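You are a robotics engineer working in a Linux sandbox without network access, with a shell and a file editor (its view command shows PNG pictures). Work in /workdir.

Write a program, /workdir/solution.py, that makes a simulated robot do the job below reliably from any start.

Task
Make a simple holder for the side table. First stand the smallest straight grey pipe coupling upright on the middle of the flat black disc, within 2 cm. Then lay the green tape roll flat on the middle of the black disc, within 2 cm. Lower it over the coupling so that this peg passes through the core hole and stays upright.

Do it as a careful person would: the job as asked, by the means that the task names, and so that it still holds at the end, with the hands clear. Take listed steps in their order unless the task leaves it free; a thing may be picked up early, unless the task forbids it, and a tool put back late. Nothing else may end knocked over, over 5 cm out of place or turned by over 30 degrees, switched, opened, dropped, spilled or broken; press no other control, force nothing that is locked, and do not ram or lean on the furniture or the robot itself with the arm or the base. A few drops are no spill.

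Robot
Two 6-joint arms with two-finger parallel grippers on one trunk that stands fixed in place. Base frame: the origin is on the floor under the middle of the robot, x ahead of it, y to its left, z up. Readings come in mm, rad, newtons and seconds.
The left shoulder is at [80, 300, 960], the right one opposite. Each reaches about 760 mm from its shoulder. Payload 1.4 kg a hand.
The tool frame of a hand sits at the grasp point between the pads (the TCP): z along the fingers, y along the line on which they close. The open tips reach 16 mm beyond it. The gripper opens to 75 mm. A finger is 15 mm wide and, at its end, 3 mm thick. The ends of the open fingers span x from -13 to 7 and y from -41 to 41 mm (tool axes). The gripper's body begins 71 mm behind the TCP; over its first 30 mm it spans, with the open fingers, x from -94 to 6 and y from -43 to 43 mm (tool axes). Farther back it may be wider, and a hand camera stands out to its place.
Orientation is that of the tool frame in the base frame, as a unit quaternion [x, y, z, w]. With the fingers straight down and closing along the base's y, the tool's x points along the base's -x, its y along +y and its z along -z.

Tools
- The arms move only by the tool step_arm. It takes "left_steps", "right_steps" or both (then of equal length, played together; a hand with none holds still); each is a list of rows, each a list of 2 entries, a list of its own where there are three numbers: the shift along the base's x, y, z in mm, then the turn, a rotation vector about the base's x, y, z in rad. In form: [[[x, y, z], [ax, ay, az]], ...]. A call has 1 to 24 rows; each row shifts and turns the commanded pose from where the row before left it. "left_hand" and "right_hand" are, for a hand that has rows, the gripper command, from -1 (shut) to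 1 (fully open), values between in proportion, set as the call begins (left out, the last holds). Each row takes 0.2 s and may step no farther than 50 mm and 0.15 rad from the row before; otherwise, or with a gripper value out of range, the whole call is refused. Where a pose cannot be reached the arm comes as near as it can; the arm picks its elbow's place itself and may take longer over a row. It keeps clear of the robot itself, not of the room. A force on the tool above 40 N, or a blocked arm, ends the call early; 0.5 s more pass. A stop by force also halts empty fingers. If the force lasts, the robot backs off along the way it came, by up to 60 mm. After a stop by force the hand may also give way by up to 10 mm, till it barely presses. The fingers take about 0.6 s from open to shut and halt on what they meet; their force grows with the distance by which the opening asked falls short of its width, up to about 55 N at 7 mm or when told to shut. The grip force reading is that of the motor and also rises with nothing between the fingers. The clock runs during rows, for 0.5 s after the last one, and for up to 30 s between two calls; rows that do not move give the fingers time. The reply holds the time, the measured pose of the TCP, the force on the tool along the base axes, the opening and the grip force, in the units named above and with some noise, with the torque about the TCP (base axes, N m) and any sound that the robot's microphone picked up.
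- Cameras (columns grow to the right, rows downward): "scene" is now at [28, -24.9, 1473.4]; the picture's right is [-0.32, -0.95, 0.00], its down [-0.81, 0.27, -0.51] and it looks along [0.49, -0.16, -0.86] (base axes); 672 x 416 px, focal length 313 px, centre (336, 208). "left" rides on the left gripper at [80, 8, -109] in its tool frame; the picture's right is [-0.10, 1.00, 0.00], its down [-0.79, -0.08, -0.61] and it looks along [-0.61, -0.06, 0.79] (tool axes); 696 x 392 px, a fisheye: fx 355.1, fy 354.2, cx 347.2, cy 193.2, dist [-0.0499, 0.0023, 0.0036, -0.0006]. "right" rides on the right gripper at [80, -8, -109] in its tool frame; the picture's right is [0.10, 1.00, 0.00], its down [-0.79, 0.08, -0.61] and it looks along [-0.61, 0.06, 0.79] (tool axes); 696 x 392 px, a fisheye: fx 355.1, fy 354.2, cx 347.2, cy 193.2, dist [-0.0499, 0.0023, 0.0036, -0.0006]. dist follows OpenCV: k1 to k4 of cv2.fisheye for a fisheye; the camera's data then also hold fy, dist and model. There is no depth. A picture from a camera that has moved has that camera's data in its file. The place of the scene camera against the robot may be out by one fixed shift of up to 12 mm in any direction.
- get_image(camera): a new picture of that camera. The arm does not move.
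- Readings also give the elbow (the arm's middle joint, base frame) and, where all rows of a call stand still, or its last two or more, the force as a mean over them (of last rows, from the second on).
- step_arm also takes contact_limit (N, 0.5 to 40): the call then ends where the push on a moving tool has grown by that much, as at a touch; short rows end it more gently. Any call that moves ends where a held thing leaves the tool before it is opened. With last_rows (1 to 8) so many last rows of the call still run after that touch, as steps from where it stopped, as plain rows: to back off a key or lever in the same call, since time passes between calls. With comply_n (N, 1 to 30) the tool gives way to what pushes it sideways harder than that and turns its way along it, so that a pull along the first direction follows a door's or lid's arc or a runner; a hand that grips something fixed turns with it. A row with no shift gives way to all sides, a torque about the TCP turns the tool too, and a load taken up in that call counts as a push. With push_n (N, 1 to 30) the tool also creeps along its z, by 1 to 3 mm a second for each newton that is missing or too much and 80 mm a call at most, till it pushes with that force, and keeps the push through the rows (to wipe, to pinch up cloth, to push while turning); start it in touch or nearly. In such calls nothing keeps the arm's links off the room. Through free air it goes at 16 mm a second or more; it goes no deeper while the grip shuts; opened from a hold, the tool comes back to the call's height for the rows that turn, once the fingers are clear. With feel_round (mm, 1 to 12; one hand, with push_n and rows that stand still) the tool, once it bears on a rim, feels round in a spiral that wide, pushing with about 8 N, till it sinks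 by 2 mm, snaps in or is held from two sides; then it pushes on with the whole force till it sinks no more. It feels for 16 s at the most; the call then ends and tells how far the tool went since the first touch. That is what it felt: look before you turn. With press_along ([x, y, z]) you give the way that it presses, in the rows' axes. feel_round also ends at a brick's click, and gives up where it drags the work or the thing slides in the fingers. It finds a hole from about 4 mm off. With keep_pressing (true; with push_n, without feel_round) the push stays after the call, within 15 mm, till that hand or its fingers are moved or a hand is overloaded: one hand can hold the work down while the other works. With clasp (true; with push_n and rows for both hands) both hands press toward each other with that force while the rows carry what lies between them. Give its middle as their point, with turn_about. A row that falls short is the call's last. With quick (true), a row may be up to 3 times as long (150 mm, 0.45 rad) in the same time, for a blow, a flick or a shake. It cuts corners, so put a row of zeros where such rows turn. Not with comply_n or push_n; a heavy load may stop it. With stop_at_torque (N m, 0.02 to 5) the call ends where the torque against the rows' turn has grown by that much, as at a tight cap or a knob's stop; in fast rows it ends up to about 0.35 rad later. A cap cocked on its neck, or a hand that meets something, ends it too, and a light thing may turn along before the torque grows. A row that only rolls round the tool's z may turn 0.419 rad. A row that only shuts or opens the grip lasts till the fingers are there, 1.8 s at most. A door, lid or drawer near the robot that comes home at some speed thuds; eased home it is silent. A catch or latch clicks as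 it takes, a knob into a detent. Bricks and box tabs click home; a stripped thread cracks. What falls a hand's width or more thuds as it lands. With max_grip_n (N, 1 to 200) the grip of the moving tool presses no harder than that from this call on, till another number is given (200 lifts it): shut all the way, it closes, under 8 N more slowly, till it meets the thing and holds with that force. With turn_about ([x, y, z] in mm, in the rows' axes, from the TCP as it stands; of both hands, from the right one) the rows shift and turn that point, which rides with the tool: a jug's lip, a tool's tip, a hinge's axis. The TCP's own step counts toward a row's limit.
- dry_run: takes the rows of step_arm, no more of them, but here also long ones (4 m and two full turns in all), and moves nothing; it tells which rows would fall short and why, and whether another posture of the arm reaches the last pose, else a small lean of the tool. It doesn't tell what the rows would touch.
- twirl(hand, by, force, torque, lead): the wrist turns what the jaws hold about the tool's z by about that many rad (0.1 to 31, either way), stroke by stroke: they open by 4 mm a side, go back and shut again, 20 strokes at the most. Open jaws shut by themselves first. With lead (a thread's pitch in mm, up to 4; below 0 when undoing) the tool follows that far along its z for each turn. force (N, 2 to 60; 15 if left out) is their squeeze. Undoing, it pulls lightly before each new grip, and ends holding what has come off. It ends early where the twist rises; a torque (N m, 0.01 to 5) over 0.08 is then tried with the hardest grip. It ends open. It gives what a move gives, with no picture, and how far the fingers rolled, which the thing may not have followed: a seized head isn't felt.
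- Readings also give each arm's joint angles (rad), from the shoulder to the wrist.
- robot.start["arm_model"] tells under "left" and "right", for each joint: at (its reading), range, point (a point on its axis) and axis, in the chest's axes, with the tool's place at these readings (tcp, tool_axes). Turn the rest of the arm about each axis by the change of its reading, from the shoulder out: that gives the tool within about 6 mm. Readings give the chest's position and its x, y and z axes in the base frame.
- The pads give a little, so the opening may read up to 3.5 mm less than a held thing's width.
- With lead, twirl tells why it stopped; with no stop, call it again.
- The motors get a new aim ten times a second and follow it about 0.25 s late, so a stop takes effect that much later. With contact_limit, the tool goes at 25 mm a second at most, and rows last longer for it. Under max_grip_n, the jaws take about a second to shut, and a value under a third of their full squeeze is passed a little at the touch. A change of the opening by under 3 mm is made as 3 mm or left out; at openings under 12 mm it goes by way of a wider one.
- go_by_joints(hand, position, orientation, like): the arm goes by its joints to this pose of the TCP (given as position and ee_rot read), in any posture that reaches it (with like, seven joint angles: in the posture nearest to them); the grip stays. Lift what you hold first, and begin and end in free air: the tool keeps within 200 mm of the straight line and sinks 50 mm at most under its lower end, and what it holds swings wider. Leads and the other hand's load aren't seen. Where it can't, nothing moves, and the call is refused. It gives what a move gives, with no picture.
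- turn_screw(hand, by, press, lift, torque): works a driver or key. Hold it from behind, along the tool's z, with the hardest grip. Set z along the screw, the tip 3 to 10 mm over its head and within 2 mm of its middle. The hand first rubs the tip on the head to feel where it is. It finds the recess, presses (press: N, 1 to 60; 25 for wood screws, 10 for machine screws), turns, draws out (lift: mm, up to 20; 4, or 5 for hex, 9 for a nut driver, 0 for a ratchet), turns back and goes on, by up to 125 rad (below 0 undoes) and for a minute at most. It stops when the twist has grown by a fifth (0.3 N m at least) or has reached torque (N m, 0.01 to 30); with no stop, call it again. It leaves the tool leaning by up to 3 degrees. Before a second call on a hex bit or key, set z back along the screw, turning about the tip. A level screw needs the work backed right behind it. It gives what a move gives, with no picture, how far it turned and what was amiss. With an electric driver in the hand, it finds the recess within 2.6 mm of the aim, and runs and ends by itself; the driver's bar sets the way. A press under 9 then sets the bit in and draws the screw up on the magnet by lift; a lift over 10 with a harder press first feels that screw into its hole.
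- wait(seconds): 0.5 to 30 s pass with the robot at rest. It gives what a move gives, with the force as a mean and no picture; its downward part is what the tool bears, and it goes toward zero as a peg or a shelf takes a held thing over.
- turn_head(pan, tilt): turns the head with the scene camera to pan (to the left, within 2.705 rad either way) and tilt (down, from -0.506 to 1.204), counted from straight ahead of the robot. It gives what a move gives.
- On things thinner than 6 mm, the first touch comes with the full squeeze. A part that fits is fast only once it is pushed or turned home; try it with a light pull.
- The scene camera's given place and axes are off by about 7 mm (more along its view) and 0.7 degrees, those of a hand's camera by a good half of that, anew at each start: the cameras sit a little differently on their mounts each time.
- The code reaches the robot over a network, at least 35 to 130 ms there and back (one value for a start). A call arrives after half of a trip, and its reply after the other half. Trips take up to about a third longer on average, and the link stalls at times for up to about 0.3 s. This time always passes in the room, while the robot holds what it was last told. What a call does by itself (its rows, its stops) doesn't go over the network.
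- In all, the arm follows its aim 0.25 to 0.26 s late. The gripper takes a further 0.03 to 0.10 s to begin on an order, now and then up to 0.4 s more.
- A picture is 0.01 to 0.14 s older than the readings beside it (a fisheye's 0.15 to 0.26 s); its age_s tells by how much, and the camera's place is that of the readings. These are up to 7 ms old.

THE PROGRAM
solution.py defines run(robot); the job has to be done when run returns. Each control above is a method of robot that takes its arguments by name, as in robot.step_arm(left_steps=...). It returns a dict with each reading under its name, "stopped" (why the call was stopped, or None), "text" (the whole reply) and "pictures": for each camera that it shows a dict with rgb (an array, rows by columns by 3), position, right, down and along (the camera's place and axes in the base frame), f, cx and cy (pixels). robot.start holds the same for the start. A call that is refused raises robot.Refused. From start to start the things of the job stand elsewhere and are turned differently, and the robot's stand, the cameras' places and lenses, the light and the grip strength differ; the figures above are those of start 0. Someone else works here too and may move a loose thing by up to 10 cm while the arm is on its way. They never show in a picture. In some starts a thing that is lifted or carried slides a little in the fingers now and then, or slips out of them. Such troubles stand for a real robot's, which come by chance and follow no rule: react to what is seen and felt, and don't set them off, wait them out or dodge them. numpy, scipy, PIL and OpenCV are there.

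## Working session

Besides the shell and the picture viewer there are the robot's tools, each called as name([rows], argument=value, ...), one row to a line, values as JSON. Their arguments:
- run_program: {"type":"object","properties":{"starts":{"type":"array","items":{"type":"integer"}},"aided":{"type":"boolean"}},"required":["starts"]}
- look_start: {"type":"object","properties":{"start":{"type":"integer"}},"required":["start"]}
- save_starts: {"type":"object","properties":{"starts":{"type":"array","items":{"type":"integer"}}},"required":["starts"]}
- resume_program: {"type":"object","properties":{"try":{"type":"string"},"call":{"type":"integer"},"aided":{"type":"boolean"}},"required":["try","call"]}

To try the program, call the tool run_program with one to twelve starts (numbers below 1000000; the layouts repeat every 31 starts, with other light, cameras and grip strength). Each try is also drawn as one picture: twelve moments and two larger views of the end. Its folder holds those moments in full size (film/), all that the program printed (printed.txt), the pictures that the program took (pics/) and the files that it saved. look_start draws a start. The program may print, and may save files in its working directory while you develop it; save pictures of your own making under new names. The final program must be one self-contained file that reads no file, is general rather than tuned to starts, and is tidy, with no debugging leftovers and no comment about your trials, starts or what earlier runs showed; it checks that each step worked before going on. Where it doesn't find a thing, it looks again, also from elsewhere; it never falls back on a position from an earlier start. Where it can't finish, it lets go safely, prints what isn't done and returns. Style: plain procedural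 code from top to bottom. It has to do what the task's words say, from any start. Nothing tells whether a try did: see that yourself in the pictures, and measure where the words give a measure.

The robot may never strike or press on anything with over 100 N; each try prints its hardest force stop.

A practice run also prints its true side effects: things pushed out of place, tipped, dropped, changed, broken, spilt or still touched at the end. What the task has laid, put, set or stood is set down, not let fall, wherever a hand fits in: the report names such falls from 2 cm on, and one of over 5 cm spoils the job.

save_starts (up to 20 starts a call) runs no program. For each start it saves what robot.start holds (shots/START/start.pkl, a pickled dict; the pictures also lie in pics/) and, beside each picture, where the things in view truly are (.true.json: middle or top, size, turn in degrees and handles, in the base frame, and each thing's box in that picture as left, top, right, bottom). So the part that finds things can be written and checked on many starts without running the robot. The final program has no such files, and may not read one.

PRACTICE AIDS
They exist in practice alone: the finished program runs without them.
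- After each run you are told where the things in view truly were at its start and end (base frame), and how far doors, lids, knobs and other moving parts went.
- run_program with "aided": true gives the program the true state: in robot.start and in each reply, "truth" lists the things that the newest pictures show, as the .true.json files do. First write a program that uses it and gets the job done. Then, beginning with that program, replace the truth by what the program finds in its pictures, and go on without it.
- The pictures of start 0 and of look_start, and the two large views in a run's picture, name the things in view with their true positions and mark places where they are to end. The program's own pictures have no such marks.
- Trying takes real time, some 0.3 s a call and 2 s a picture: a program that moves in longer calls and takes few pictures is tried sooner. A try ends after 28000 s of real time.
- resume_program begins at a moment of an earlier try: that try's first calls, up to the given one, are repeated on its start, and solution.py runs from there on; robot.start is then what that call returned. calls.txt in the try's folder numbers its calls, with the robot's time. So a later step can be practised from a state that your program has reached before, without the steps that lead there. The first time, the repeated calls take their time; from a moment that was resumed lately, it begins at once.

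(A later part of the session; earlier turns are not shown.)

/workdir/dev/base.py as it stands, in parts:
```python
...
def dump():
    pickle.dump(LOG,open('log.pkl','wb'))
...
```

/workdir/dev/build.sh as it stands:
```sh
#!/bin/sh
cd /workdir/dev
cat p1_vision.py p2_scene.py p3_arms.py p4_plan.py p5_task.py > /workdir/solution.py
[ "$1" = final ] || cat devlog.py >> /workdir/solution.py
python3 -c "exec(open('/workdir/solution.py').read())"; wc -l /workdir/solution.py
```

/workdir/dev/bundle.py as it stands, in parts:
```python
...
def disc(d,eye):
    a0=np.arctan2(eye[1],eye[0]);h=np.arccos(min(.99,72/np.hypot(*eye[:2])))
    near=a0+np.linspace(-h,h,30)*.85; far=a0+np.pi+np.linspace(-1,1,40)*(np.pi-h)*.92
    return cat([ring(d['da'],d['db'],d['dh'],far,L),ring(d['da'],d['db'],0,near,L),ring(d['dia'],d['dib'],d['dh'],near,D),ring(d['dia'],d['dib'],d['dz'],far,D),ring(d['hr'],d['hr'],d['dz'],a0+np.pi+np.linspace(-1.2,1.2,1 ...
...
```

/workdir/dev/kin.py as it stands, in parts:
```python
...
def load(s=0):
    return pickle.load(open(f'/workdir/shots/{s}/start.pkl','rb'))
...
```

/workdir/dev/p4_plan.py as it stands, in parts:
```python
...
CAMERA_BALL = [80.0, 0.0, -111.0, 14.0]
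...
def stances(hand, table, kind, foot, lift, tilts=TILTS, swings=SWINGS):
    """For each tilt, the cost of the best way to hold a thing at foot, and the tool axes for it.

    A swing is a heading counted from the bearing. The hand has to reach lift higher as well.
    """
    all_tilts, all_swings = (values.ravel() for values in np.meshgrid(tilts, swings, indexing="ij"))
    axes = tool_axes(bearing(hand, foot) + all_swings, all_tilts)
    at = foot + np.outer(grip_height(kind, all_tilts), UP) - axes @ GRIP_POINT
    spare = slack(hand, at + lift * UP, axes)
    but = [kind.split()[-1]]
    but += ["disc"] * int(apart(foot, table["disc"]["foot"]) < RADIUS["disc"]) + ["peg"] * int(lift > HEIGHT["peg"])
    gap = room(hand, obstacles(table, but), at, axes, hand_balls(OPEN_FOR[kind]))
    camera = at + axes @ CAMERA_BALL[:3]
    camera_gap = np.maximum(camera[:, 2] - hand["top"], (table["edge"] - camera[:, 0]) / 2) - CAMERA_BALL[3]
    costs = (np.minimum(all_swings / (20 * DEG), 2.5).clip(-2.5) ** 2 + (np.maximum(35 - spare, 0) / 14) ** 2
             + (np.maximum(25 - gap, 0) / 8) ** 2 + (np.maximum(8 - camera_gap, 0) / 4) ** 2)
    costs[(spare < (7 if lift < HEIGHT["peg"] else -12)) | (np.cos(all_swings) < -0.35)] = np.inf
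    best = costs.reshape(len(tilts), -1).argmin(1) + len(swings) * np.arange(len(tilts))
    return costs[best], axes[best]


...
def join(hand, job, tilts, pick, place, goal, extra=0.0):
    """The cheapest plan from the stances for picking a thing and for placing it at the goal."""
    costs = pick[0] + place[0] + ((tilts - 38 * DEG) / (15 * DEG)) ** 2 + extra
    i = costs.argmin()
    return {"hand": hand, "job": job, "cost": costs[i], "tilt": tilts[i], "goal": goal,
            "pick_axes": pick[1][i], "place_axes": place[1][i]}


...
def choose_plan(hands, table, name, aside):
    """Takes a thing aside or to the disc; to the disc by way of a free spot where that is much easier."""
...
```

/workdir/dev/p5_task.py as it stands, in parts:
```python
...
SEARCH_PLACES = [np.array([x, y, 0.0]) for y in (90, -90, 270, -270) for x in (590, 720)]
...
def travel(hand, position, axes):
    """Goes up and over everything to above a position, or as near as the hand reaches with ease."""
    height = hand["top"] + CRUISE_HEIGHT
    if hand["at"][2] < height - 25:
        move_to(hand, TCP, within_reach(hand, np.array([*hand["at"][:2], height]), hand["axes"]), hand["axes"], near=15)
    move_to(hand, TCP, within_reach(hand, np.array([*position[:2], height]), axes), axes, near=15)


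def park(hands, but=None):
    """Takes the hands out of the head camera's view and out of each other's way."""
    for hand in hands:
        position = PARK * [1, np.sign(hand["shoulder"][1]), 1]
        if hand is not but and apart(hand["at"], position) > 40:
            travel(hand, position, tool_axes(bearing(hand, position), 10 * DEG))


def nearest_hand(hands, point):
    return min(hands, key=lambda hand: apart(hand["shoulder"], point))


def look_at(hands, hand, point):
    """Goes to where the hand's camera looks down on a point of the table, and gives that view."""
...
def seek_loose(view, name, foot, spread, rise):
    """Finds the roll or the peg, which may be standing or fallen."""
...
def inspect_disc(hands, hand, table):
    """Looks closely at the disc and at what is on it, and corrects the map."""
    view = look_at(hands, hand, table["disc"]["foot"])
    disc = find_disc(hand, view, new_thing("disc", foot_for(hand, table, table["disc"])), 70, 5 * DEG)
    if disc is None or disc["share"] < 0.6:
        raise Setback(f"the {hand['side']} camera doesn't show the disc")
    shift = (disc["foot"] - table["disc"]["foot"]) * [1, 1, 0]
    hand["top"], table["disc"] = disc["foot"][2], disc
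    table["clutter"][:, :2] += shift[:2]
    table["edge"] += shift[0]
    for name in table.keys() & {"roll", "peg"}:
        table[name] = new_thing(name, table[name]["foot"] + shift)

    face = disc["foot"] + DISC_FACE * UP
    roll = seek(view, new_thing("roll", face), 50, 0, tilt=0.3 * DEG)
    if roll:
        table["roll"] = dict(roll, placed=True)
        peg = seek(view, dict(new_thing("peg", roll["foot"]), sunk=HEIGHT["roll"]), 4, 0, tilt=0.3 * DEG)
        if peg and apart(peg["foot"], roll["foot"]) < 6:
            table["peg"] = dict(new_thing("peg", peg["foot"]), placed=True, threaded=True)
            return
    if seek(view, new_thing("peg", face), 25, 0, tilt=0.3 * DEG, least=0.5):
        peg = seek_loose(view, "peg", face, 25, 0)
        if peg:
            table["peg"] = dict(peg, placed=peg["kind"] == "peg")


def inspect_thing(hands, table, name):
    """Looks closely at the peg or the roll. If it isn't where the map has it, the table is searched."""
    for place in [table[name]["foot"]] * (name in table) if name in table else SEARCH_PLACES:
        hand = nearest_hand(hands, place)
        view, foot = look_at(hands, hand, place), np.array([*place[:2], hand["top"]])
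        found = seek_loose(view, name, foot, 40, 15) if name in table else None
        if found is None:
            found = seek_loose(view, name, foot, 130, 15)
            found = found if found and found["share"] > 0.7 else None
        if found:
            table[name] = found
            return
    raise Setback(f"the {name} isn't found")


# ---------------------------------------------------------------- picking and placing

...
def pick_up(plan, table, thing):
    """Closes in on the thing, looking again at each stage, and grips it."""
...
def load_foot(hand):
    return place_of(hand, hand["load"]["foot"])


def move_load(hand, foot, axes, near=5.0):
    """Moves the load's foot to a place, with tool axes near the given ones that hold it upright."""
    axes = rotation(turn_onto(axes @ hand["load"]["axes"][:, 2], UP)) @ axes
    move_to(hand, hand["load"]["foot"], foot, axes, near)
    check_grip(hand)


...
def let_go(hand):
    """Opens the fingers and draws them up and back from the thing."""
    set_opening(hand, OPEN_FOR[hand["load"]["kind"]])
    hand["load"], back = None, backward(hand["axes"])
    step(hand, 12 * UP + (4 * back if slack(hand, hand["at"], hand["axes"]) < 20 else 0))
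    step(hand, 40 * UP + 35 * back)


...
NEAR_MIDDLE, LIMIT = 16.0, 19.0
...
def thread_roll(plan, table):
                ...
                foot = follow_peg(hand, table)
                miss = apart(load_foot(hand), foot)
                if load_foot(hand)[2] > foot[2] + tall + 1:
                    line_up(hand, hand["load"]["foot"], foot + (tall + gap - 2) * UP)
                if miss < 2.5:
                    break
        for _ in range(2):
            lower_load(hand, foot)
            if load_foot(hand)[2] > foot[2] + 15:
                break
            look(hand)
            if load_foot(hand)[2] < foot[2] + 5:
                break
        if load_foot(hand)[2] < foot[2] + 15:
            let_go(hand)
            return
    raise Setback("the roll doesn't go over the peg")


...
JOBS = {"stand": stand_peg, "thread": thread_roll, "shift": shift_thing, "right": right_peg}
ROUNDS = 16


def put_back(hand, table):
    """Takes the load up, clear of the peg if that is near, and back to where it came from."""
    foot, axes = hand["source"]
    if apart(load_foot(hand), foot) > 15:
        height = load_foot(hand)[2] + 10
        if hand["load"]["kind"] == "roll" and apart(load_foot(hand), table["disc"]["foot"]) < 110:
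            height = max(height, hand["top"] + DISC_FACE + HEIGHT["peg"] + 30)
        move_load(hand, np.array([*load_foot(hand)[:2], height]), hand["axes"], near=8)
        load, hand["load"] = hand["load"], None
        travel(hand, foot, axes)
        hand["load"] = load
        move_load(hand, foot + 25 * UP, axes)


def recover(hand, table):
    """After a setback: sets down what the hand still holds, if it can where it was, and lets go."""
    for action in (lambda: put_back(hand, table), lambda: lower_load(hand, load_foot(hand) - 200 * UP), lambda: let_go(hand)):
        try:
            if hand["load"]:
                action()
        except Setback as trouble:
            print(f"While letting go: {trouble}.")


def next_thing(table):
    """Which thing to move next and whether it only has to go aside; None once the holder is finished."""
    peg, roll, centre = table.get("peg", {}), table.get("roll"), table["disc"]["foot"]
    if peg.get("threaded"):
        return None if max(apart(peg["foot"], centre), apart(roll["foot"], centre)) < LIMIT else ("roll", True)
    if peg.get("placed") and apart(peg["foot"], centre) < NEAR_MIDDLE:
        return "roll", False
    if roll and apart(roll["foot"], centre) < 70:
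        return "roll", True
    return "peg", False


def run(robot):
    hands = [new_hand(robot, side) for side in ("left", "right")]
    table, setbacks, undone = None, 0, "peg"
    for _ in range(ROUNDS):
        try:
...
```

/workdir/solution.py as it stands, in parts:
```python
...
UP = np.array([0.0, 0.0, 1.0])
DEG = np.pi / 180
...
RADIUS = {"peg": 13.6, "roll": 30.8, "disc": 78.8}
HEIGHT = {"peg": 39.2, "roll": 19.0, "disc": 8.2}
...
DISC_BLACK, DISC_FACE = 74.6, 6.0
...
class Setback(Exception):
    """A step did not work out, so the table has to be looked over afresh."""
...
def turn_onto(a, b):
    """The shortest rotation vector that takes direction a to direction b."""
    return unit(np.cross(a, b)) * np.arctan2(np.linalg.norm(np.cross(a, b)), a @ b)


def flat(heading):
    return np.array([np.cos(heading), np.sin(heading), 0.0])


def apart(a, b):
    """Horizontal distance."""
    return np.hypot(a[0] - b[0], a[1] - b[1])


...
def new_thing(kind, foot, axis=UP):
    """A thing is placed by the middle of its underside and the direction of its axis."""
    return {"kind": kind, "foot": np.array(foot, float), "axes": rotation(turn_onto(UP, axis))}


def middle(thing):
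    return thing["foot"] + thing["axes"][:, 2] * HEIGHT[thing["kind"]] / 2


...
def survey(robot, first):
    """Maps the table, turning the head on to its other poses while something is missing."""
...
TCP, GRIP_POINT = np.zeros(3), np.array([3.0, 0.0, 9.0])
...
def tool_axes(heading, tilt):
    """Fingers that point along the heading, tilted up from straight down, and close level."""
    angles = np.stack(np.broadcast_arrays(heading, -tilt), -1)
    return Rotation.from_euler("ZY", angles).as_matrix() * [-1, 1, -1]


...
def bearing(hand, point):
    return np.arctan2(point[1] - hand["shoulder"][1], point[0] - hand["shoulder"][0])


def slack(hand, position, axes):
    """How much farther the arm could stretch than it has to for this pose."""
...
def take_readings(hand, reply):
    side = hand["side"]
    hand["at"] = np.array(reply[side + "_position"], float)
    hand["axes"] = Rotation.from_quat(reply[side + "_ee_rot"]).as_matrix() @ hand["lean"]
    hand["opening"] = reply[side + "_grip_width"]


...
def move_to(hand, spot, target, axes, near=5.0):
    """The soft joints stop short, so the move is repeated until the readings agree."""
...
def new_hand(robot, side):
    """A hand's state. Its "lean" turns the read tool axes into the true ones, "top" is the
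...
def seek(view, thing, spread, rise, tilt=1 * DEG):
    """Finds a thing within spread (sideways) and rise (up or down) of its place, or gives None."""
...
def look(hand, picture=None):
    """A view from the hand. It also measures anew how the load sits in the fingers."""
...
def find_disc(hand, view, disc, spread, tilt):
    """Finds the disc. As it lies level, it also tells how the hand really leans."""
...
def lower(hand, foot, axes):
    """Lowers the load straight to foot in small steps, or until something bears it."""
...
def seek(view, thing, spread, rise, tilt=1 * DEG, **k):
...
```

```bash
cd /workdir/dev; python3 - <<'E'
s=open('p4_plan.py').read()
s=s.replace("np.minimum(all_swings / (20 * DEG), 2.5).clip(-2.5) ** 2","(all_swings / (20 * DEG)).clip(-2.5, 2.5) ** 2")
open('p4_plan.py','w').write(s)
s=open('p5_task.py').read()
a=s.index('    face = disc["foot"] + DISC_FACE * UP');b=s.index('# ---------------------------------------------------------------- picking and placing')
s=s[:a]+'''    face = disc["foot"] + DISC_FACE * UP
    roll, peg = seek(view, new_thing("roll", face), 30, 0, tilt=0.3 * DEG), None
    if roll:
        table["roll"] = dict(roll, seen=True)
        peg = seek(view, dict(new_thing("peg", roll["foot"]), sunk=HEIGHT["roll"]), 4, 0, tilt=0.3 * DEG)
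    if peg is None and seek(view, new_thing("peg", face), 25, 0, tilt=0.3 * DEG, least=0.5):
        peg = seek_loose(view, "peg", face, 25, 0)
    if peg:
        table["peg"] = {"kind": peg["kind"], "foot": peg["foot"], "axes": peg["axes"], "seen": True}


def inspect_thing(hands, table, name):
    """Looks closely at the peg or the roll. If it isn't where the map has it, the table is searched."""
    if table.get(name, {}).get("seen"):
        return
    for place in ([table[name]["foot"]] if name in table else []) + SEARCH_PLACES:
        hand = nearest_hand(hands, place)
        view = look_at(hands, hand, place)
        for spread, least in ((40, 0.55), (130, 0.7)):
            found = seek_loose(view, name, np.array([*place[:2], hand["top"]]), spread, 15)
            if found and found["share"] > least:
                table[name] = dict(found, seen=True)
                return
    raise Setback(f"the {name} isn't found")


'''+s[b:]
s=s.replace('''            if load_foot(hand)[2] > foot[2] + 15:
                break
''','''            if load_foot(hand)[2] > foot[2] + tall - 5:
                break
''')
a=s.index('def put_back')
s=s[:a]+'''def put_back(hand, table):
    """Takes the load up, clear of the peg if that is near, and back to where it came from."""
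    foot, axes = hand["source"]
    if apart(load_foot(hand), foot) > 15:
        height = load_foot(hand)[2] + 10
        if hand["load"]["kind"] == "roll" and apart(load_foot(hand), table["disc"]["foot"]) < 110:
            height = max(height, hand["top"] + DISC_FACE + HEIGHT["peg"] + 25)
        move_load(hand, np.array([*load_foot(hand)[:2], height]), hand["axes"], near=8)
        travel(hand, foot, axes)
        move_load(hand, foot + 25 * UP, axes)


def put_down(hand, table):
    lower(hand, hand["load"]["foot"], np.array([*load_foot(hand)[:2], hand["top"] - 25]))


def recover(hand, table):
    """After a setback: sets down what the hand still holds, if it can where it was, and lets go."""
    for action in (put_back, put_down, None):
        try:
            take_readings(hand, hand["robot"].wait(seconds=1.5))
            if action is None:
                let_go(hand)
            elif hand["opening"] > 15:
                action(hand, table)
        except Setback as trouble:
            print(f"While letting go: {trouble}.")


def next_move(hands, table):
    """Which thing to move next and whether it only has to go aside; None once the holder is finished."""
    inspect_thing(hands, table, "peg")
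    peg, roll, centre = table["peg"], table.get("roll"), table["disc"]["foot"]
    if peg["kind"] == "peg":
        if roll and roll.get("seen") and apart(roll["foot"], peg["foot"]) < 6:
            return None if max(apart(peg["foot"], centre), apart(roll["foot"], centre)) < LIMIT else ("roll", True)
        if apart(peg["foot"], centre) < NEAR_MIDDLE:
            return "roll", False
    return ("roll", True) if roll and apart(roll["foot"], centre) < 70 else ("peg", False)


def run(robot):
    hands = [new_hand(robot, side) for side in ("left", "right")]
    table, setbacks, peg_stands = None, 0, False
    for _ in range(ROUNDS):
        try:
            park(hands)
            table = survey(robot, setbacks)
            near = nearest_hand(hands, table["disc"]["foot"])
            for hand in [other for other in hands if other is not near and other["mount"] is None] + [near]:
                inspect_disc(hands, hand, table)
            move = next_move(hands, table)
            if move is None:
                park(hands)
                print("Done: the coupling stands on the middle of the disc, with the roll around it.")
                return
            name, aside = move
            peg_stands = name == "roll" and not aside
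            inspect_thing(hands, table, name)
            plan = choose_plan(hands, table, name, aside)
            park(hands, but=plan["hand"])
            pick_up(plan, table, table[name])
            JOBS[plan["job"]](plan, table)
        except Setback as trouble:
            print(f"Setback: {trouble}.")
            setbacks += 1
            for hand in hands:
                if hand["load"]:
                    recover(hand, table)
            if setbacks == MOST_SETBACKS:
                break
    try:
        park(hands)
    except Setback as trouble:
        print(f"While drawing back: {trouble}.")
    print("Not done: " + ("" if peg_stands else "the coupling doesn't stand on the middle of the disc, and ")
          + "the roll doesn't lie around the coupling.")
'''
s=s.replace('ROUNDS = 16\n','ROUNDS, MOST_SETBACKS = 20, 9\n')
open('p5_task.py','w').write(s)
E
cat > devlog.py <<'E'


# ---- development logging (not part of the final program)
import pickle as _pk, time as _tm
np.set_printoptions(suppress=True, linewidth=200, precision=1)
_LOG = []; _S = {"n": 0, "truth": {}, "calls": 0}; _TXT = []; _print = print
def _say(*a): _TXT.append(" ".join(str(x) for x in a))
def print(*a): _say(*a); _print("[%d]" % _S["calls"], *a)
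_NAMES = {"pipe coupling": "peg", "reactor disc": "disc", "insulating tape": "roll"}
class _Robot:
    def __init__(self, r): self._r = r; self.start = r.start; self.Refused = r.Refused
    def __getattr__(self, name):
        f = getattr(self._r, name)
        def call(**k):
            r = f(**k); _S["calls"] += 1
            if name == "get_image":
                _S["truth"] = {_NAMES[t["name"]]: t for t in r.get("truth", []) if t["name"] in _NAMES and max(t["size"]) != 56}
                _S["n"] += 1
            if name == "step_arm":
                side = "left" if "left_steps" in k else "right"
                rows = np.array(k[side + "_steps"]).sum(0)
                extra = [l for l in r["text"].split("\n") if "reach" in l or "sound" in l or "hear" in l or "clear" in l]
                _say("   ", _S["calls"], "t%.0f" % r["time"], side[0], "cmd", rows[0], np.degrees(rows[1]) if rows[1].any() else "", "at", r[side + "_position"], "F", np.round(r[side + "_contact_force"]), "g", r[side + "_grip_width"], r["stopped"] or "", *extra)
            _LOG.append((name, k, {a: b for a, b in r.items() if a != "pictures"}))
            return r
        return call
_VIEWS = []
_best_fit = best_fit
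def best_fit(view, thing, spread, rise, tilt):
    t = _best_fit(view, thing, spread, rise, tilt); tr = _S["truth"].get(t["kind"].split()[-1])
    if t["kind"] != "fallen peg" or t["share"] > 0.6:
        _say("  pic", _S["n"], t["kind"], "foot", t["foot"], "moved", t["foot"] - thing["foot"], "lean", np.degrees(turn_onto(UP, t["axes"][:, 2]))[:2], "share %.2f %.0f" % (t["share"], t["hits"]),
          *(["err", middle(t) - tr["centre"], "tilt", tr["tilt"]] if tr else []))
        if not _VIEWS or _VIEWS[-1][0] != _S["n"]: _VIEWS.append((_S["n"], []))
        _VIEWS[-1][1].append({"view": {k: (v.copy() if k == "hidden" else v) for k, v in view.items() if k not in ("layers", "slopes", "blueness")}, "thing": thing, "args": (spread, rise, tilt), "found": t, "ok": t["share"] > .55, "truth": tr, "cast": _S.get("cast")})
    return t
def _trace(name, show):
    f = globals()[name]
    def g(*a, **k):
        r = f(*a, **k); show(r, *a); return r
    globals()[name] = g
def _before(name):
    f = globals()[name]
    def g(*a, **k):
        _say(name, "call", _S["calls"]); return f(*a, **k)
    globals()[name] = g
_trace("add_layers", lambda r, v, c: _S.update(cast=c))
_trace("read_scene", lambda r, *a: _say("scene", r and {k: (v["foot"] if k in RADIUS else float(v) if k == "edge" else len(v)) for k, v in r.items()}))
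_trace("choose_plan", lambda r, hs, t, n, a: print("PLAN", r["hand"]["side"], r["job"], t[n]["kind"], "cost %.1f" % r["cost"], "tilt %.0f" % (r["tilt"] / DEG), t[n]["foot"][:2].round(), "->", r["goal"][:2].round()))
_trace("inspect_disc", lambda r, hs, h, t: _say("inspected", h["side"], "lean", np.degrees(Rotation.from_matrix(h["lean"]).as_rotvec()), "top %.1f" % h["top"], "mount", h["mount"][0], h["fingers_seen"]))
_trace("look", lambda r, h, *a: h["load"] and _say("  load in tool", h["load"]["foot"], h["load"]["axes"][:, 2] * 100, "slack %.0f" % slack(h, h["at"], h["axes"]), "tilt %.1f" % (np.arccos(-h["axes"][2, 2]) / DEG)))
for _n in ("pick_up", "carry", "lower", "let_go", "line_up", "recover"): _before(_n)
_run = run
def run(robot):
    t = _tm.process_time()
    try: _run(_Robot(robot))
    finally:
        print("cpu %.0f" % (_tm.process_time() - t), "pics", _S["n"])
        open("dev.txt", "w").write("\n".join(_TXT) + "\n")
        _pk.dump({"log": _LOG, "seeks": _VIEWS}, open("log.pkl", "wb"))
E
./build.sh
cat > /tmp/exp.py <<'E'


def _exp(robot):
    hands = [new_hand(robot, side) for side in ("left", "right")]
    park(hands); table = survey(robot, 0)
    hand = nearest_hand(hands, table["disc"]["foot"]); inspect_disc(hands, hand, table)
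    d = table["disc"]["foot"]; b = bearing(hand, d)
    for tilt in (70, 76):
        axes = tool_axes(b, tilt * DEG); p = d - 45 * flat(b)
        travel(hand, p, axes)
        move_to(hand, TCP, np.array([*p[:2], hand["top"] + 95]), axes)
        for z in (75, 65, 55, 45, 35):
            lower(hand, TCP, np.array([*p[:2], hand["top"] + z]))
            v = look(hand); f = find_disc(hand, v, table["disc"], 25, 1 * DEG)
            cam = hand["at"] + hand["axes"] @ hand["mount"][0]
            print(tilt, z, "tilt now %.1f" % (np.arccos(-hand["axes"][2, 2]) / DEG), "tcp", hand["at"], "cam", cam, "disc", f and f["foot"], f and f["share"], "nominal cam", hand["at"] + hand["axes"] @ CAMERA_BALL[:3])
            if hand["at"][2] > hand["top"] + z + 6: break
    park(hands)
_run = _exp
E
cat /tmp/exp.py >> ../solution.py; python3 - <<'E'
import json,glob
for s in range(31):
    fs=glob.glob(f'/workdir/shots/{s}/pics/*scene*.true.json')
    if not fs: continue
    t=json.load(open(fs[0]));t=t if isinstance(t,list) else t.get('things',t)
    print(s,[(x['name'][:6],[int(v) for v in x['centre'][:2]]) for x in t if x['name'] in('pipe coupling','reactor disc','insulating tape')])
E
```

```text
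1211 /workdir/solution.py
0 [('pipe c', [640, 51]), ('reacto', [542, -119]), ('insula', [530, -340])]
1 [('pipe c', [583, 218]), ('reacto', [687, -82]), ('insula', [630, -377])]
2 [('pipe c', [635, 209]), ('reacto', [646, 67]), ('insula', [538, -100])]
3 [('pipe c', [559, 143]), ('reacto', [715, -154]), ('insula', [724, -284]), ('pipe c', [691, 629])]
4 [('pipe c', [573, 306]), ('reacto', [674, 149]), ('insula', [519, -66]), ('pipe c', [691, 629])]
5 [('pipe c', [544, 370]), ('reacto', [703, 285]), ('insula', [653, 79])]
6 [('pipe c', [623, 276]), ('reacto', [581, 79]), ('insula', [710, -96]), ('pipe c', [691, 629])]
7 [('pipe c', [535, 165]), ('reacto', [687, 106]), ('insula', [595, -234])]
8 [('pipe c', [697, 205]), ('reacto', [631, 67]), ('insula', [585, -229])]
9 [('pipe c', [603, 124]), ('reacto', [718, -30]), ('insula', [552, -197])]
10 [('pipe c', [587, 255]), ('reacto', [647, 79]), ('insula', [681, -161])]
11 [('pipe c', [523, 45]), ('reacto', [747, -164]), ('insula', [520, -214])]
12 [('pipe c', [670, 65]), ('reacto', [572, -112]), ('insula', [559, -329])]
13 [('pipe c', [531, 155]), ('reacto', [732, 94]), ('insula', [572, -263]), ('pipe c', [691, 579])]
14 [('pipe c', [649, 377]), ('reacto', [741, 180]), ('insula', [603, -3])]
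15 [('pipe c', [604, 56]), ('reacto', [706, -108]), ('insula', [686, -353])]
16 [('pipe c', [532, 168]), ('reacto', [685, 73]), ('insula', [572, -81])]
17 [('pipe c', [592, 325]), ('reacto', [643, 150]), ('insula', [555, -111])]
18 [('pipe c', [544, 145]), ('reacto', [735, 75]), ('insula', [563, -114])]
19 [('pipe c', [573, 409]), ('reacto', [575, 172]), ('insula', [516, 33])]
20 [('pipe c', [512, 228]), ('reacto', [719, 47]), ('insula', [560, -251])]
21 [('pipe c', [669, 362]), ('reacto', [620, 214]), ('insula', [550, -81]), ('pipe c', [691, 679])]
22 [('pipe c', [603, 133]), ('reacto', [597, -73]), ('insula', [574, -316]), ('pipe c', [691, 629])]
23 [('pipe c', [602, 368]), ('reacto', [630, 181]), ('insula', [592, -20])]
24 [('pipe c', [556, 324]), ('reacto', [606, 187]), ('insula', [687, -56]), ('pipe c', [691, 729])]
25 [('pipe c', [662, 281]), ('reacto', [661, -56]), ('insula', [587, -248])]
26 [('pipe c', [535, 159]), ('reacto', [652, 68]), ('insula', [715, -69]), ('pipe c', [691, 629])]
27 [('pipe c', [594, 135]), ('reacto', [574, -96]), ('insula', [698, -254]), ('pipe c', [691, 629])]
28 [('pipe c', [571, 259]), ('reacto', [654, 86]), ('insula', [618, -233])]
29 [('pipe c', [644, 126]), ('reacto', [758, -104]), ('insula', [585, -334])]
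30 [('pipe c', [661, 253]), ('reacto', [558, -5]), ('insula', [592, -253])]
```

run_program(starts=[5], aided=true)

```text
start 5: the program ran to its end; ended at 85 s after 79 calls; force stops 0; side effects: none; picture: runs/007_start5/film.png
truly, at the start (base frame, mm): pipe coupling middle [544.0, 370.0, 880.0], turned -82.0 degrees; reactor disc middle [703.0, 285.0, 863.0], turned -145.0 degrees; insulating tape middle [653.0, 79.0, 869.0], turned 79.0 degrees; thread tape middle [730.0, -35.0, 868.0], turned -180.0 degrees
truly, at the end (base frame, mm): pipe coupling middle [544.0, 370.0, 880.0], turned -82.0 degrees; reactor disc middle [703.0, 285.0, 863.0], turned -145.0 degrees; insulating tape middle [653.0, 79.0, 869.0], turned 79.0 degrees
[19] 70 75 tilt now 69.5 tcp [659.6 289.8 933. ] cam [532.6 303.1 899.2] disc [708.6 288.2 853.6] 0.7848101265822784 nominal cam [527.7 293.3 896.9]
[25] 70 65 tilt now 69.4 tcp [658.7 289.8 921.9] cam [531.6 303.1 888.3] disc [708.3 288.4 853.8] 0.7115384615384616 nominal cam [526.7 293.4 886. ]
[30] 70 55 tilt now 69.4 tcp [659.2 289.7 912. ] cam [532.1 303.  878.5] disc [708.5 288.  853.6] 0.7398373983739838 nominal cam [527.2 293.3 876.1]
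[38] 70 45 tilt now 70.1 tcp [660.  289.8 907. ] cam [533.3 303.1 872.1] disc [709.4 288.  853.2] 0.746031746031746 nominal cam [528.4 293.4 869.7]
[47] 70 35 tilt now 70.8 tcp [659.6 289.4 908.4] cam [533.4 303.1 871.9] disc [709.2 287.5 852.7] 0.7063492063492064 nominal cam [528.5 293.3 869.5]
[60] 76 75 tilt now 77.3 tcp [659.1 289.5 933. ] cam [537.8 302.  882.1] disc [704.8 289.3 854.2] 0.7 nominal cam [533.3 292.2 879.3]
[68] 76 65 tilt now 78.3 tcp [660.  289.9 927.9] cam [539.6 302.4 875. ] disc [709.3 287.  852.9] 0.7792207792207793 nominal cam [535.1 292.6 872.1]
[76] 76 55 tilt now 80.1 tcp [660.8 289.6 932.1] cam [542.2 302.  875.2] disc [702.5 290.9 853.7] 0.75 nominal cam [537.8 292.2 872.3]
[79] cpu 5 pics 10
```

```bash
cd /workdir/dev; ./build.sh
```

```text
1211 /workdir/solution.py
```

run_program(starts=[13,26,29,1,3,6,8,18], aided=true)

```text
start 13: the program ran to its end; ended at 290 s after 226 calls; force stops 0; side effects: none; picture: runs/008_start13/film.png
truly, at the start (base frame, mm): pipe coupling middle [531.0, 155.0, 880.0], turned -125.0 degrees; reactor disc middle [732.0, 94.0, 863.0], turned -108.0 degrees; insulating tape middle [572.0, -263.0, 869.0], turned -118.0 degrees; thread tape middle [730.0, -250.0, 868.0], turned -180.0 degrees; parts tray middle [720.0, 520.0, 915.0], turned -177.0 degrees; pipe coupling middle [691.0, 579.0, 892.0], turned -176.0 degrees; pipe elbow middle [786.0, 445.0, 883.0], turned -167.0 degrees
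truly, at the end (base frame, mm): pipe coupling middle [724.0, 99.0, 886.0], turned -124.0 degrees; reactor disc middle [732.0, 94.0, 863.0], turned -108.0 degrees; insulating tape middle [724.0, 99.0, 876.0], turned -89.0 degrees
[19] PLAN left stand peg cost 2.3 tilt 60 [532. 157.] -> [724.  98.]
[80] PLAN right shift roll cost 4.0 tilt 38 [ 572. -269.] -> [ 533. -150.]
[149] PLAN left thread roll cost 4.5 tilt 58 [ 544. -155.] -> [725.  98.]
[226] Done: the coupling stands on the middle of the disc, with the roll around it.
[226] cpu 26 pics 39

start 26: the program ran to its end; ended at 206 s after 151 calls; force stops 0; side effects: none; picture: runs/008_start26/film.png
truly, at the start (base frame, mm): pipe coupling middle [535.0, 159.0, 880.0], turned 98.0 degrees; reactor disc middle [652.0, 68.0, 863.0], turned 80.0 degrees; insulating tape middle [715.0, -69.0, 869.0], turned -175.0 degrees; thread tape middle [730.0, -175.0, 868.0], turned -180.0 degrees; parts tray middle [720.0, 570.0, 915.0], turned -177.0 degrees; pipe elbow middle [786.0, 495.0, 883.0], turned -167.0 degrees; pipe coupling middle [691.0, 629.0, 892.0], turned -176.0 degrees
truly, at the end (base frame, mm): pipe coupling middle [653.0, 65.0, 886.0], turned 95.0 degrees; reactor disc middle [652.0, 68.0, 863.0], turned 80.0 degrees; insulating tape middle [655.0, 65.0, 876.0], turned -164.0 degrees
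[19] PLAN left stand peg cost 0.4 tilt 48 [535. 147.] -> [646.  50.]
[78] PLAN right thread roll cost 6.3 tilt 56 [717. -72.] -> [647.  49.]
[151] Done: the coupling stands on the middle of the disc, with the roll around it.
[151] cpu 17 pics 27

start 29: the program ran to its end; ended at 500 s after 440 calls; force stops 0; side effects: none; picture: runs/008_start29/film.png
truly, at the start (base frame, mm): pipe coupling middle [644.0, 126.0, 880.0], turned -16.0 degrees; reactor disc middle [758.0, -104.0, 863.0], turned 127.0 degrees; insulating tape middle [585.0, -334.0, 869.0], turned 173.0 degrees; thread tape middle [730.0, -352.0, 868.0], turned -180.0 degrees
truly, at the end (base frame, mm): pipe coupling middle [751.0, -107.0, 886.0], turned -54.0 degrees; reactor disc middle [758.0, -104.0, 863.0], turned 127.0 degrees; insulating tape middle [750.0, -108.0, 876.0], turned -169.0 degrees
[20] PLAN left shift peg cost 6.3 tilt 44 [644. 127.] -> [535. -50.]
[86] PLAN right stand peg cost 6.2 tilt 62 [540. -57.] -> [ 746. -107.]
[242] Setback: the peg doesn't come down on the middle of the disc.
[281] PLAN right stand peg cost 6.2 tilt 62 [541. -56.] -> [ 747. -109.]
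[340] PLAN right thread roll cost 15.8 tilt 60 [ 586. -335.] -> [ 749. -109.]
[440] Done: the coupling stands on the middle of the disc, with the roll around it.
[440] cpu 45 pics 59

start 1: the program ran to its end; ended at 324 s after 271 calls; force stops 0; side effects: none; picture: runs/008_start1/film.png
truly, at the start (base frame, mm): pipe coupling middle [583.0, 218.0, 880.0], turned -79.0 degrees; reactor disc middle [687.0, -82.0, 863.0], turned 97.0 degrees; insulating tape middle [630.0, -377.0, 869.0], turned -43.0 degrees; thread tape middle [730.0, -336.0, 868.0], turned -180.0 degrees
truly, at the end (base frame, mm): pipe coupling middle [690.0, -82.0, 886.0], turned -110.0 degrees; reactor disc middle [687.0, -82.0, 863.0], turned 97.0 degrees; insulating tape middle [690.0, -80.0, 876.0], turned -7.0 degrees
[20] PLAN left shift peg cost 1.9 tilt 38 [583. 222.] -> [536.   0.]
[83] PLAN right stand peg cost 1.9 tilt 58 [548. -12.] -> [690. -90.]
[166] PLAN right thread roll cost 4.1 tilt 56 [ 631. -379.] -> [688. -89.]
[177] Setback: the thing to be gripped isn't where it was.
[189] PLAN right thread roll cost 4.4 tilt 56 [ 662. -449.] -> [689. -90.]
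[271] Done: the coupling stands on the middle of the disc, with the roll around it.
[271] cpu 29 pics 44

start 3: the program ran to its end; ended at 211 s after 161 calls; force stops 0; side effects: none; picture: runs/008_start3/film.png
truly, at the start (base frame, mm): pipe coupling middle [559.0, 143.0, 880.0], turned -121.0 degrees; reactor disc middle [715.0, -154.0, 863.0], turned 1.0 degrees; insulating tape middle [724.0, -284.0, 869.0], turned 28.0 degrees; thread tape middle [730.0, -422.0, 868.0], turned -180.0 degrees; parts tray middle [720.0, 570.0, 915.0], turned -177.0 degrees; pipe elbow middle [786.0, 495.0, 883.0], turned -167.0 degrees; pipe coupling middle [691.0, 629.0, 892.0], turned -176.0 degrees
truly, at the end (base frame, mm): pipe coupling middle [713.0, -154.0, 886.0], turned -151.0 degrees; reactor disc middle [715.0, -154.0, 863.0], turned 1.0 degrees; insulating tape middle [711.0, -153.0, 876.0], turned 55.0 degrees
[20] PLAN right stand peg cost 1.3 tilt 54 [562. 152.] -> [ 713. -148.]
[81] PLAN right thread roll cost 3.3 tilt 54 [ 727. -286.] -> [ 712. -150.]
[161] Done: the coupling stands on the middle of the disc, with the roll around it.
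[161] cpu 20 pics 29

start 6: the program ran to its end; ended at 195 s after 153 calls; force stops 0; side effects: none; picture: runs/008_start6/film.png
truly, at the start (base frame, mm): pipe coupling middle [623.0, 276.0, 880.0], turned -45.0 degrees; reactor disc middle [581.0, 79.0, 863.0], turned 1.0 degrees; insulating tape middle [710.0, -96.0, 869.0], turned -63.0 degrees; thread tape middle [730.0, -187.0, 868.0], turned -180.0 degrees; parts tray middle [720.0, 570.0, 915.0], turned -177.0 degrees; pipe elbow middle [786.0, 495.0, 883.0], turned -167.0 degrees; pipe coupling middle [691.0, 629.0, 892.0], turned -176.0 degrees
truly, at the end (base frame, mm): pipe coupling middle [584.0, 76.0, 886.0], turned -69.0 degrees; reactor disc middle [581.0, 79.0, 863.0], turned 1.0 degrees; insulating tape middle [584.0, 76.0, 876.0], turned -36.0 degrees
[19] PLAN left stand peg cost 0.0 tilt 38 [623. 274.] -> [581.  77.]
[78] PLAN right thread roll cost 4.4 tilt 56 [711. -90.] -> [584.  76.]
[153] Done: the coupling stands on the middle of the disc, with the roll around it.
[153] cpu 20 pics 28

start 8: the program ran to its end; ended at 235 s after 181 calls; force stops 0; side effects: none; picture: runs/008_start8/film.png
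truly, at the start (base frame, mm): pipe coupling middle [697.0, 205.0, 880.0], turned -166.0 degrees; reactor disc middle [631.0, 67.0, 863.0], turned 136.0 degrees; insulating tape middle [585.0, -229.0, 869.0], turned -128.0 degrees; thread tape middle [706.0, -250.0, 868.0], turned -180.0 degrees
truly, at the end (base frame, mm): pipe coupling middle [631.0, 66.0, 886.0], turned 180.0 degrees; reactor disc middle [631.0, 67.0, 863.0], turned 136.0 degrees; insulating tape middle [632.0, 67.0, 876.0], turned -105.0 degrees
[19] PLAN left stand peg cost 0.6 tilt 50 [696. 203.] -> [631.  62.]
[80] PLAN right thread roll cost 2.1 tilt 56 [ 587. -234.] -> [632.  62.]
[89] Setback: the thing to be gripped isn't where it was.
[102] PLAN right thread roll cost 2.7 tilt 56 [ 638. -156.] -> [631.  62.]
[181] Done: the coupling stands on the middle of the disc, with the roll around it.
[181] cpu 20 pics 32

start 18: the program ran to its end; ended at 214 s after 162 calls; force stops 0; side effects: none; picture: runs/008_start18/film.png
truly, at the start (base frame, mm): pipe coupling middle [544.0, 145.0, 880.0], turned -34.0 degrees; reactor disc middle [735.0, 75.0, 863.0], turned -3.0 degrees; insulating tape middle [563.0, -114.0, 869.0], turned -12.0 degrees; thread tape middle [772.0, -200.0, 868.0], turned -180.0 degrees
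truly, at the end (base frame, mm): pipe coupling middle [723.0, 81.0, 886.0], turned -31.0 degrees; reactor disc middle [735.0, 75.0, 863.0], turned -3.0 degrees; insulating tape middle [722.0, 81.0, 876.0], turned -11.0 degrees
[19] PLAN left stand peg cost 2.8 tilt 62 [542. 136.] -> [721.  67.]
[80] PLAN left thread roll cost 7.0 tilt 58 [ 563. -109.] -> [723.  70.]
[162] Done: the coupling stands on the middle of the disc, with the roll around it.
[162] cpu 19 pics 31
```

```bash
cd /workdir/runs/008_start29; awk '/PLAN right stand/{f++} f==1' dev.txt | awk '/^carry/{g=1} g' | sed 's/  */ /g' | cut -c1-140 | head -110
```

```text
carry call 106
 107 t143 r cmd [ 0. 0. 32.7] at [531.2, -62.0, 909.1] F [ 0. 1. -3.] g 27.1 
 108 t144 r cmd [ 4.7 2. 16.4] [ 0.8 -1.5 -0.3] at [535.8, -59.9, 925.7] F [ 0. 0. -3.] g 27.1 
 pic 18 peg foot [538.2 -60.3 880. ] moved [ -3.7 -3.4 -11.1] lean [-5.5 5.9] share 0.86 62 err [ 3.2 -0.4 -0.6] tilt 11
 load in tool [40. -1.1 22.6] [-94.4 3.1 -33. ] slack 175 tilt 63.0
 111 t147 r cmd [ 65.4 -36.5 10.1] [ 5.2 -6.2 -5.6] at [599.8, -94.6, 945.7] F [-4. -1. 0.] g 27.1 
 112 t148 r cmd [ 71.5 -33.9 -9.7] [ 0.2 0.7 -5.1] at [672.3, -128.5, 940.4] F [-6. -2. -1.] g 27.1 
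 pic 19 peg foot [ 680. -126.2 895. ] moved [-1. -0.4 -0.3] lean [-0.4 0.8] share 0.89 64 err [ 3.3 -2. -1.4] tilt 2
 load in tool [40.6 -1.3 21.7] [-95.5 3.7 -29.6] slack 101 tilt 71.9
 pic 19 disc foot [ 762. -106.8 859.3] moved [ 4. -3. 0.6] lean [ 0.2 -0.5] share 0.76 81 err [ 3.9 -2.8 0.4] tilt 0
 115 t152 r cmd [66.3 15. -8.4] at [741.5, -113.0, 933.1] F [2. 1. 0.] g 27.1 
 pic 20 peg foot [ 748.7 -110.7 887.4] moved [ 0. -0. 0.1] lean [-0.8 1.6] share 0.86 62 err [ 3.2 -2.4 -0. ] tilt 2
 load in tool [40.6 -1.3 21.7] [-95.6 3.9 -29.2] slack 33 tilt 71.3
 pic 20 disc foot [ 761.5 -106.9 859.5] moved [0.1 0.1 1. ] lean [-0.1 -0. ] share 0.75 65 err [ 3.5 -2.9 0.6] tilt 0
line_up call 117
 118 t155 r cmd [0.9 0.4 0. ] at [741.9, -112.8, 932.8] F [-8. -2. 0.] g 27.1 
 119 t156 r cmd [0.6 0.3 0. ] at [742.0, -112.8, 932.8] F [-8. -2. -1.] g 27.1 
lower call 119
 120 t156 r cmd [ 0.5 0.3 -3. ] at [743.2, -112.4, 930.1] F [-8. -2. 1.] g 27.1 
 121 t157 r cmd [-0.2 0. -3. ] at [743.6, -112.5, 929.3] F [-4. -1. 0.] g 27.1 
 122 t158 r cmd [-0.5 0.1 -3. ] at [744.2, -112.3, 928.3] F [-1. -0. 2.] g 27.1 
 123 t159 r cmd [-0.8 -0. -3. ] at [742.4, -112.6, 922.2] F [2. 0. 1.] g 27.1 
 124 t160 r cmd [ 0.3 0.2 -3. ] at [743.2, -111.9, 922.2] F [1. 0. 1.] g 27.1 
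 125 t160 r cmd [-0.3 -0.3 -3. ] at [743.0, -111.4, 919.9] F [7. 2. 1.] g 27.1 
 126 t161 r cmd [-0.2 -0.6 -3. ] at [743.4, -112.9, 916.7] F [-0. 0. 3.] g 27.1 
 127 t162 r cmd [-0.4 0.3 -3. ] at [743.3, -112.1, 917.1] F [5. 1. 4.] g 27.1 
 128 t163 r cmd [-0.4 -0.2 -3. ] at [743.4, -112.3, 916.9] F [5. 1. 6.] g 27.1 
 129 t164 r cmd [-0.5 -0. -3. ] at [742.9, -112.5, 917.9] F [5. 2. 7.] g 27.1 
 130 t164 r cmd [ 0. 0. -3.] at [742.9, -112.3, 917.5] F [1. 0. 7.] g 27.1 
 131 t165 r cmd [ 0. 0. -3.] at [742.7, -112.4, 918.3] F [2. 1. 8.] g 27.1 
 132 t166 r cmd [ 0. 0. -3.] at [742.6, -112.4, 918.0] F [-7. -2. 8.] g 27.1 
 133 t167 r cmd [ 0. 0. 11.7] at [742.7, -112.8, 918.8] F [0. 1. 5.] g 27.1 
 pic 21 peg foot [ 750.6 -110.2 873.6] moved [0.1 0. 0. ] lean [-0.4 0.8] share 0.88 63 err [ 2.9 -2. -0.8] tilt 1
 load in tool [40.5 -1.3 21.8] [-95.6 3.9 -29.1] slack 37 tilt 72.2
 pic 21 disc foot [ 761.4 -105.4 859.7] moved [-0.1 1.3 0.2] lean [ 0.5 -0.6] share 0.54 65 err [ 3.3 -1.5 0.8] tilt 0
lower call 135
 136 t170 r cmd [-0.6 0.8 -3. ] at [742.7, -112.6, 918.7] F [2. 1. 5.] g 27.1 
 137 t170 r cmd [-0.6 0.7 -3. ] at [742.6, -112.0, 918.8] F [2. 1. 6.] g 27.1 
 138 t171 r cmd [-0.5 0.3 -3. ] at [742.4, -111.6, 918.6] F [1. 1. 7.] g 27.1 
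 139 t172 r cmd [ 0. 0. -3.] at [742.4, -111.6, 918.9] F [3. 1. 8.] g 27.1 
 140 t173 r cmd [ 0. 0. -3.] at [742.5, -111.8, 918.5] F [ 0. -1. 9.] g 27.1 
 141 t174 r cmd [ 0. 0. -3.] at [742.7, -111.9, 918.6] F [ 0. 0. 10.] g 27.1 
 142 t174 r cmd [ 0. 0. -3.] at [743.2, -111.2, 919.7] F [ 1. -0. 10.] g 27.1 
 143 t175 r cmd [ 0. 0. 13.5] at [742.9, -111.3, 920.4] F [-2. -1. 6.] g 27.1 
 pic 22 peg foot [ 750.9 -108.9 875. ] moved [-0. 0. -0.] lean [-0.6 0.7] share 0.89 64 err [ 2.1 -1.7 -1.4] tilt 0
 load in tool [40.5 -1.3 21.7] [-95.6 3.8 -29.2] slack 38 tilt 72.2
 pic 22 disc foot [ 760. -104.3 859.1] moved [-0.8 1.6 -0.4] lean [0. 0.1] share 0.52 62 err [ 2. -0.3 0.2] tilt 0
 146 t178 r cmd [-6.2 0.3 12. ] at [740.8, -110.5, 923.8] F [8. 2. 4.] g 27.1 
 147 t179 r cmd [-4.9 -0.7 8.4] at [734.9, -111.3, 921.7] F [ 8. 0. -0.] g 27.1 
 148 t180 r cmd [1.2 0.1 7.4] at [731.8, -112.4, 918.2] F [ 3. -0. -2.] g 27.1 
 149 t181 r cmd [3.1 0.6 9.8] [ 1. -1.8 -0.3] at [731.7, -112.6, 918.3] F [ 2. -0. -2.] g 27.1 
 150 t182 r cmd [3.2 0.8 9.7] [ 0.5 -2. 0.1] at [734.4, -112.2, 925.2] F [ 6. 1. -2.] g 27.1 
 pic 23 peg foot [ 742.6 -109.3 880.1] moved [-0. 0. -0.] lean [0.2 0.2] share 0.89 64 err [ 2.6 -0.4 0.7] tilt 1
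 load in tool [40.6 -1.3 21.8] [-95.5 3.6 -29.4] slack 47 tilt 72.8
 pic 23 disc foot [ 759.9 -103.5 861.1] moved [-0.2 0.8 2. ] lean [-0. 0.1] share 0.52 61 err [1.9 0.5 2.2] tilt 0
line_up call 152
 153 t185 r cmd [4.1 1.8 0. ] at [737.6, -111.0, 934.0] F [-2. -0. -0.] g 27.1 
 154 t186 r cmd [1.3 0.8 0. ] at [739.6, -109.8, 939.9] F [-5. -1. -1.] g 27.1 
lower call 154
 155 t187 r cmd [-0.4 -0.1 -3. ] at [739.5, -109.7, 939.7] F [-3. -1. -1.] g 27.1 
 156 t188 r cmd [-0.3 -0.2 -3. ] at [739.6, -109.8, 938.4] F [-7. -2. 0.] g 27.1 
 157 t188 r cmd [-0.3 -0.1 -3. ] at [740.7, -109.5, 939.4] F [-5. -2. 2.] g 27.1 
 158 t189 r cmd [ 0. 0. -3.] at [741.1, -109.4, 937.8] F [-2. -1. 1.] g 26.9 
 159 t190 r cmd [ 0. 0. -3.] at [741.2, -109.4, 934.9] F [2. 1. 2.] g 26.9 
 160 t191 r cmd [ 0. 0. -3.] at [740.7, -109.6, 932.0] F [1. 1. 1.] g 26.9 
 161 t192 r cmd [-1.3 -0.3 -3. ] at [739.5, -109.4, 927.2] F [-4. -1. 3.] g 26.9 
 162 t192 r cmd [-0.6 -0.4 -3. ] at [739.6, -110.2, 927.3] F [4. 1. 2.] g 26.9 
 163 t193 r cmd [-0.6 0.1 -3. ] at [739.5, -110.2, 927.5] F [3. 1. 4.] g 26.9 
 164 t194 r cmd [ 0. 0. -3.] at [739.6, -110.0, 928.1] F [ 4. -0. 6.] g 26.9 
 165 t195 r cmd [ 0. 0. -3.] at [739.4, -109.8, 929.0] F [ 5. -0. 6.] g 26.9 
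 166 t195 r cmd [ 0. 0. -3.] at [740.1, -109.5, 929.8] F [1. 0. 5.] g 26.9 
 167 t196 r cmd [ 0. 0. 11.4] at [740.4, -109.6, 930.4] F [1. 0. 2.] g 26.9 
 pic 24 peg foot [ 750.6 -104.7 885.3] moved [-0.6 1.4 -0.5] lean [ 3.6 -3. ] share 0.94 68 err [ 2.5 0.1 -1.2] tilt 5
 load in tool [41.1 0.2 21.7] [-95.2 -0.8 -30.6] slack 47 tilt 76.1
 pic 24 disc foot [ 759.5 -102.7 859.8] moved [-0.5 0.8 -1.3] lean [ 0.1 -0.1] share 0.50 53 err [1.5 1.2 0.9] tilt 0
lower call 169
 170 t199 r cmd [-1.6 -0.8 -3. ] at [740.4, -110.2, 930.5] F [6. 2. 4.] g 26.9 
 171 t200 r cmd [-1.7 -0.5 -3. ] at [739.8, -110.1, 931.8] F [4. 2. 4.] g 26.9 
 172 t201 r cmd [ 0. 0. -3.] at [739.7, -109.9, 931.6] F [4. 0. 6.] g 26.9 
 173 t202 r cmd [ 0. 0. -3.] at [739.8, -110.2, 931.5] F [2. 0. 7.] g 26.9 
 174 t202 r cmd [ 0. 0. -3.] at [739.5, -110.1, 931.8] F [ 1. -0. 7.] g 26.9 
 175 t203 r cmd [ 0. 0. -3.] at [739.5, -110.0, 931.6] F [-1. -1. 8.] g 26.9 
 176 t204 r cmd [ 0. 0. 11.1] at [739.5, -110.0, 932.2] F [-0. -0. 4.] g 26.9 
 pic 25 peg foot [ 750.1 -105. 887.1] moved [-0.1 -0. -0.1] lean [ 3.8 -3.5] share 0.96 69 err [ 1.9 -0.3 -1.4] tilt 5
 load in tool [41.2 0.2 21.6] [-95.3 -0.8 -30.3] slack 50 tilt 76.8
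 pic 25 disc foot [ 758.5 -103.1 859.3] moved [-0.9 -0.2 -0.4] lean [0.1 0.1] share 0.54 53 err [0.5 0.9 0.4] tilt 0
 179 t207 r cmd [-4.1 0.5 1.1] [-3.7 3.6 -0.2] at [730.7, -112.2, 915.8] F [ 2. -0. 0.] g 26.9 
 180 t208 r cmd [ 4.7 2.7 17.4] [ 0.3 -2.2 0.3] at [733.3, -110.5, 922.8] F [-6. -2. 0.] g 26.9 
 181 t209 r cmd [2.1 0.8 7.4] at [736.9, -108.8, 934.2] F [-5. -2. -0.] g 26.9 
 pic 26 peg foot [ 744.5 -106.8 888.4] moved [-0. -0. 0.] lean [0. 0.2] share 0.94 68 err [1.5 0.2 0. ] tilt 1
 load in tool [41.2 0.2 21.5] [-95.3 -0.7 -30.4] slack 40 tilt 72.1
 pic 26 disc foot [ 760.4 -104.1 859.6] moved [ 1.8 -0.9 0.3] lean [-0.6 0.2] share 0.72 61 err [ 2.5 -0. 0.7] tilt 0
line_up call 183
 184 t212 r cmd [ 3.2 -0.2 0. ] at [740.2, -108.1, 940.6] F [-8. -3. 0.] g 26.9 
 185 t213 r cmd [ 0.5 -0.8 0. ] at [740.3, -109.0, 940.6] F [-12. -4. -0.] g 26.9 
lower call 185
 186 t214 r cmd [ 0.4 -0.1 -3. ] at [740.3, -109.0, 936.1] F [-6. -2. 0.] g 26.9 
 187 t214 r cmd [ 0.6 -0.1 -3. ] at [740.4, -109.0, 934.3] F [-5. 0. 1.] g 26.9 
 188 t215 r cmd [ 0.6 -0. -3. ] at [740.3, -109.1, 928.2] F [-8. -2. 0.] g 26.9 
 189 t216 r cmd [ 0.9 0.1 -3. ] at [741.5, -109.3, 924.7] F [-13. -3. -1.] g 26.9 
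 190 t217 r cmd [ 0.2 0.2 -3. ] at [742.3, -108.5, 924.3] F [-9. -2. 1.] g 26.9 
 191 t218 r cmd [-0.5 -0.3 -3. ] at [742.4, -108.6, 921.4] F [-5. -1. 2.] g 26.9 
 192 t218 r cmd [-0.5 -0.2 -3. ] at [743.8, -108.6, 923.3] F [-2. -1. 0.] g 26.9 
 193 t219 r cmd [-1.6 -0.3 -3. ] at [743.1, -108.4, 921.6] F [3. 1. 3.] g 26.9 
 194 t220 r cmd [-1.3 -0.5 -3. ] at [742.7, -108.7, 922.6] F [6. 2. 4.] g 26.9 
 195 t221 r cmd [ 0. 0. -3.] at [742.3, -108.1, 923.6] F [8. 2. 5.] g 26.9 
 196 t222 r cmd [ 0. 0. -3.] at [742.4, -108.4, 923.1] F [4. 1. 6.] g 26.9 
 197 t222 r cmd [ 0. 0. -3.] at [742.4, -109.2, 922.8] F [0. 0. 7.] g 26.9 
 198 t223 r cmd [ 0. 0. 11.5] at [742.4, -108.6, 923.6] F [-0. 0. 2.] g 26.9 
 pic 27 peg foot [ 751.1 -105.8 878. ] moved [ 0.1 0. -0. ] lean [ 0.9 -1.3] share 0.96 69 err [ 2.7 -1.1 -0.4] tilt 1
```

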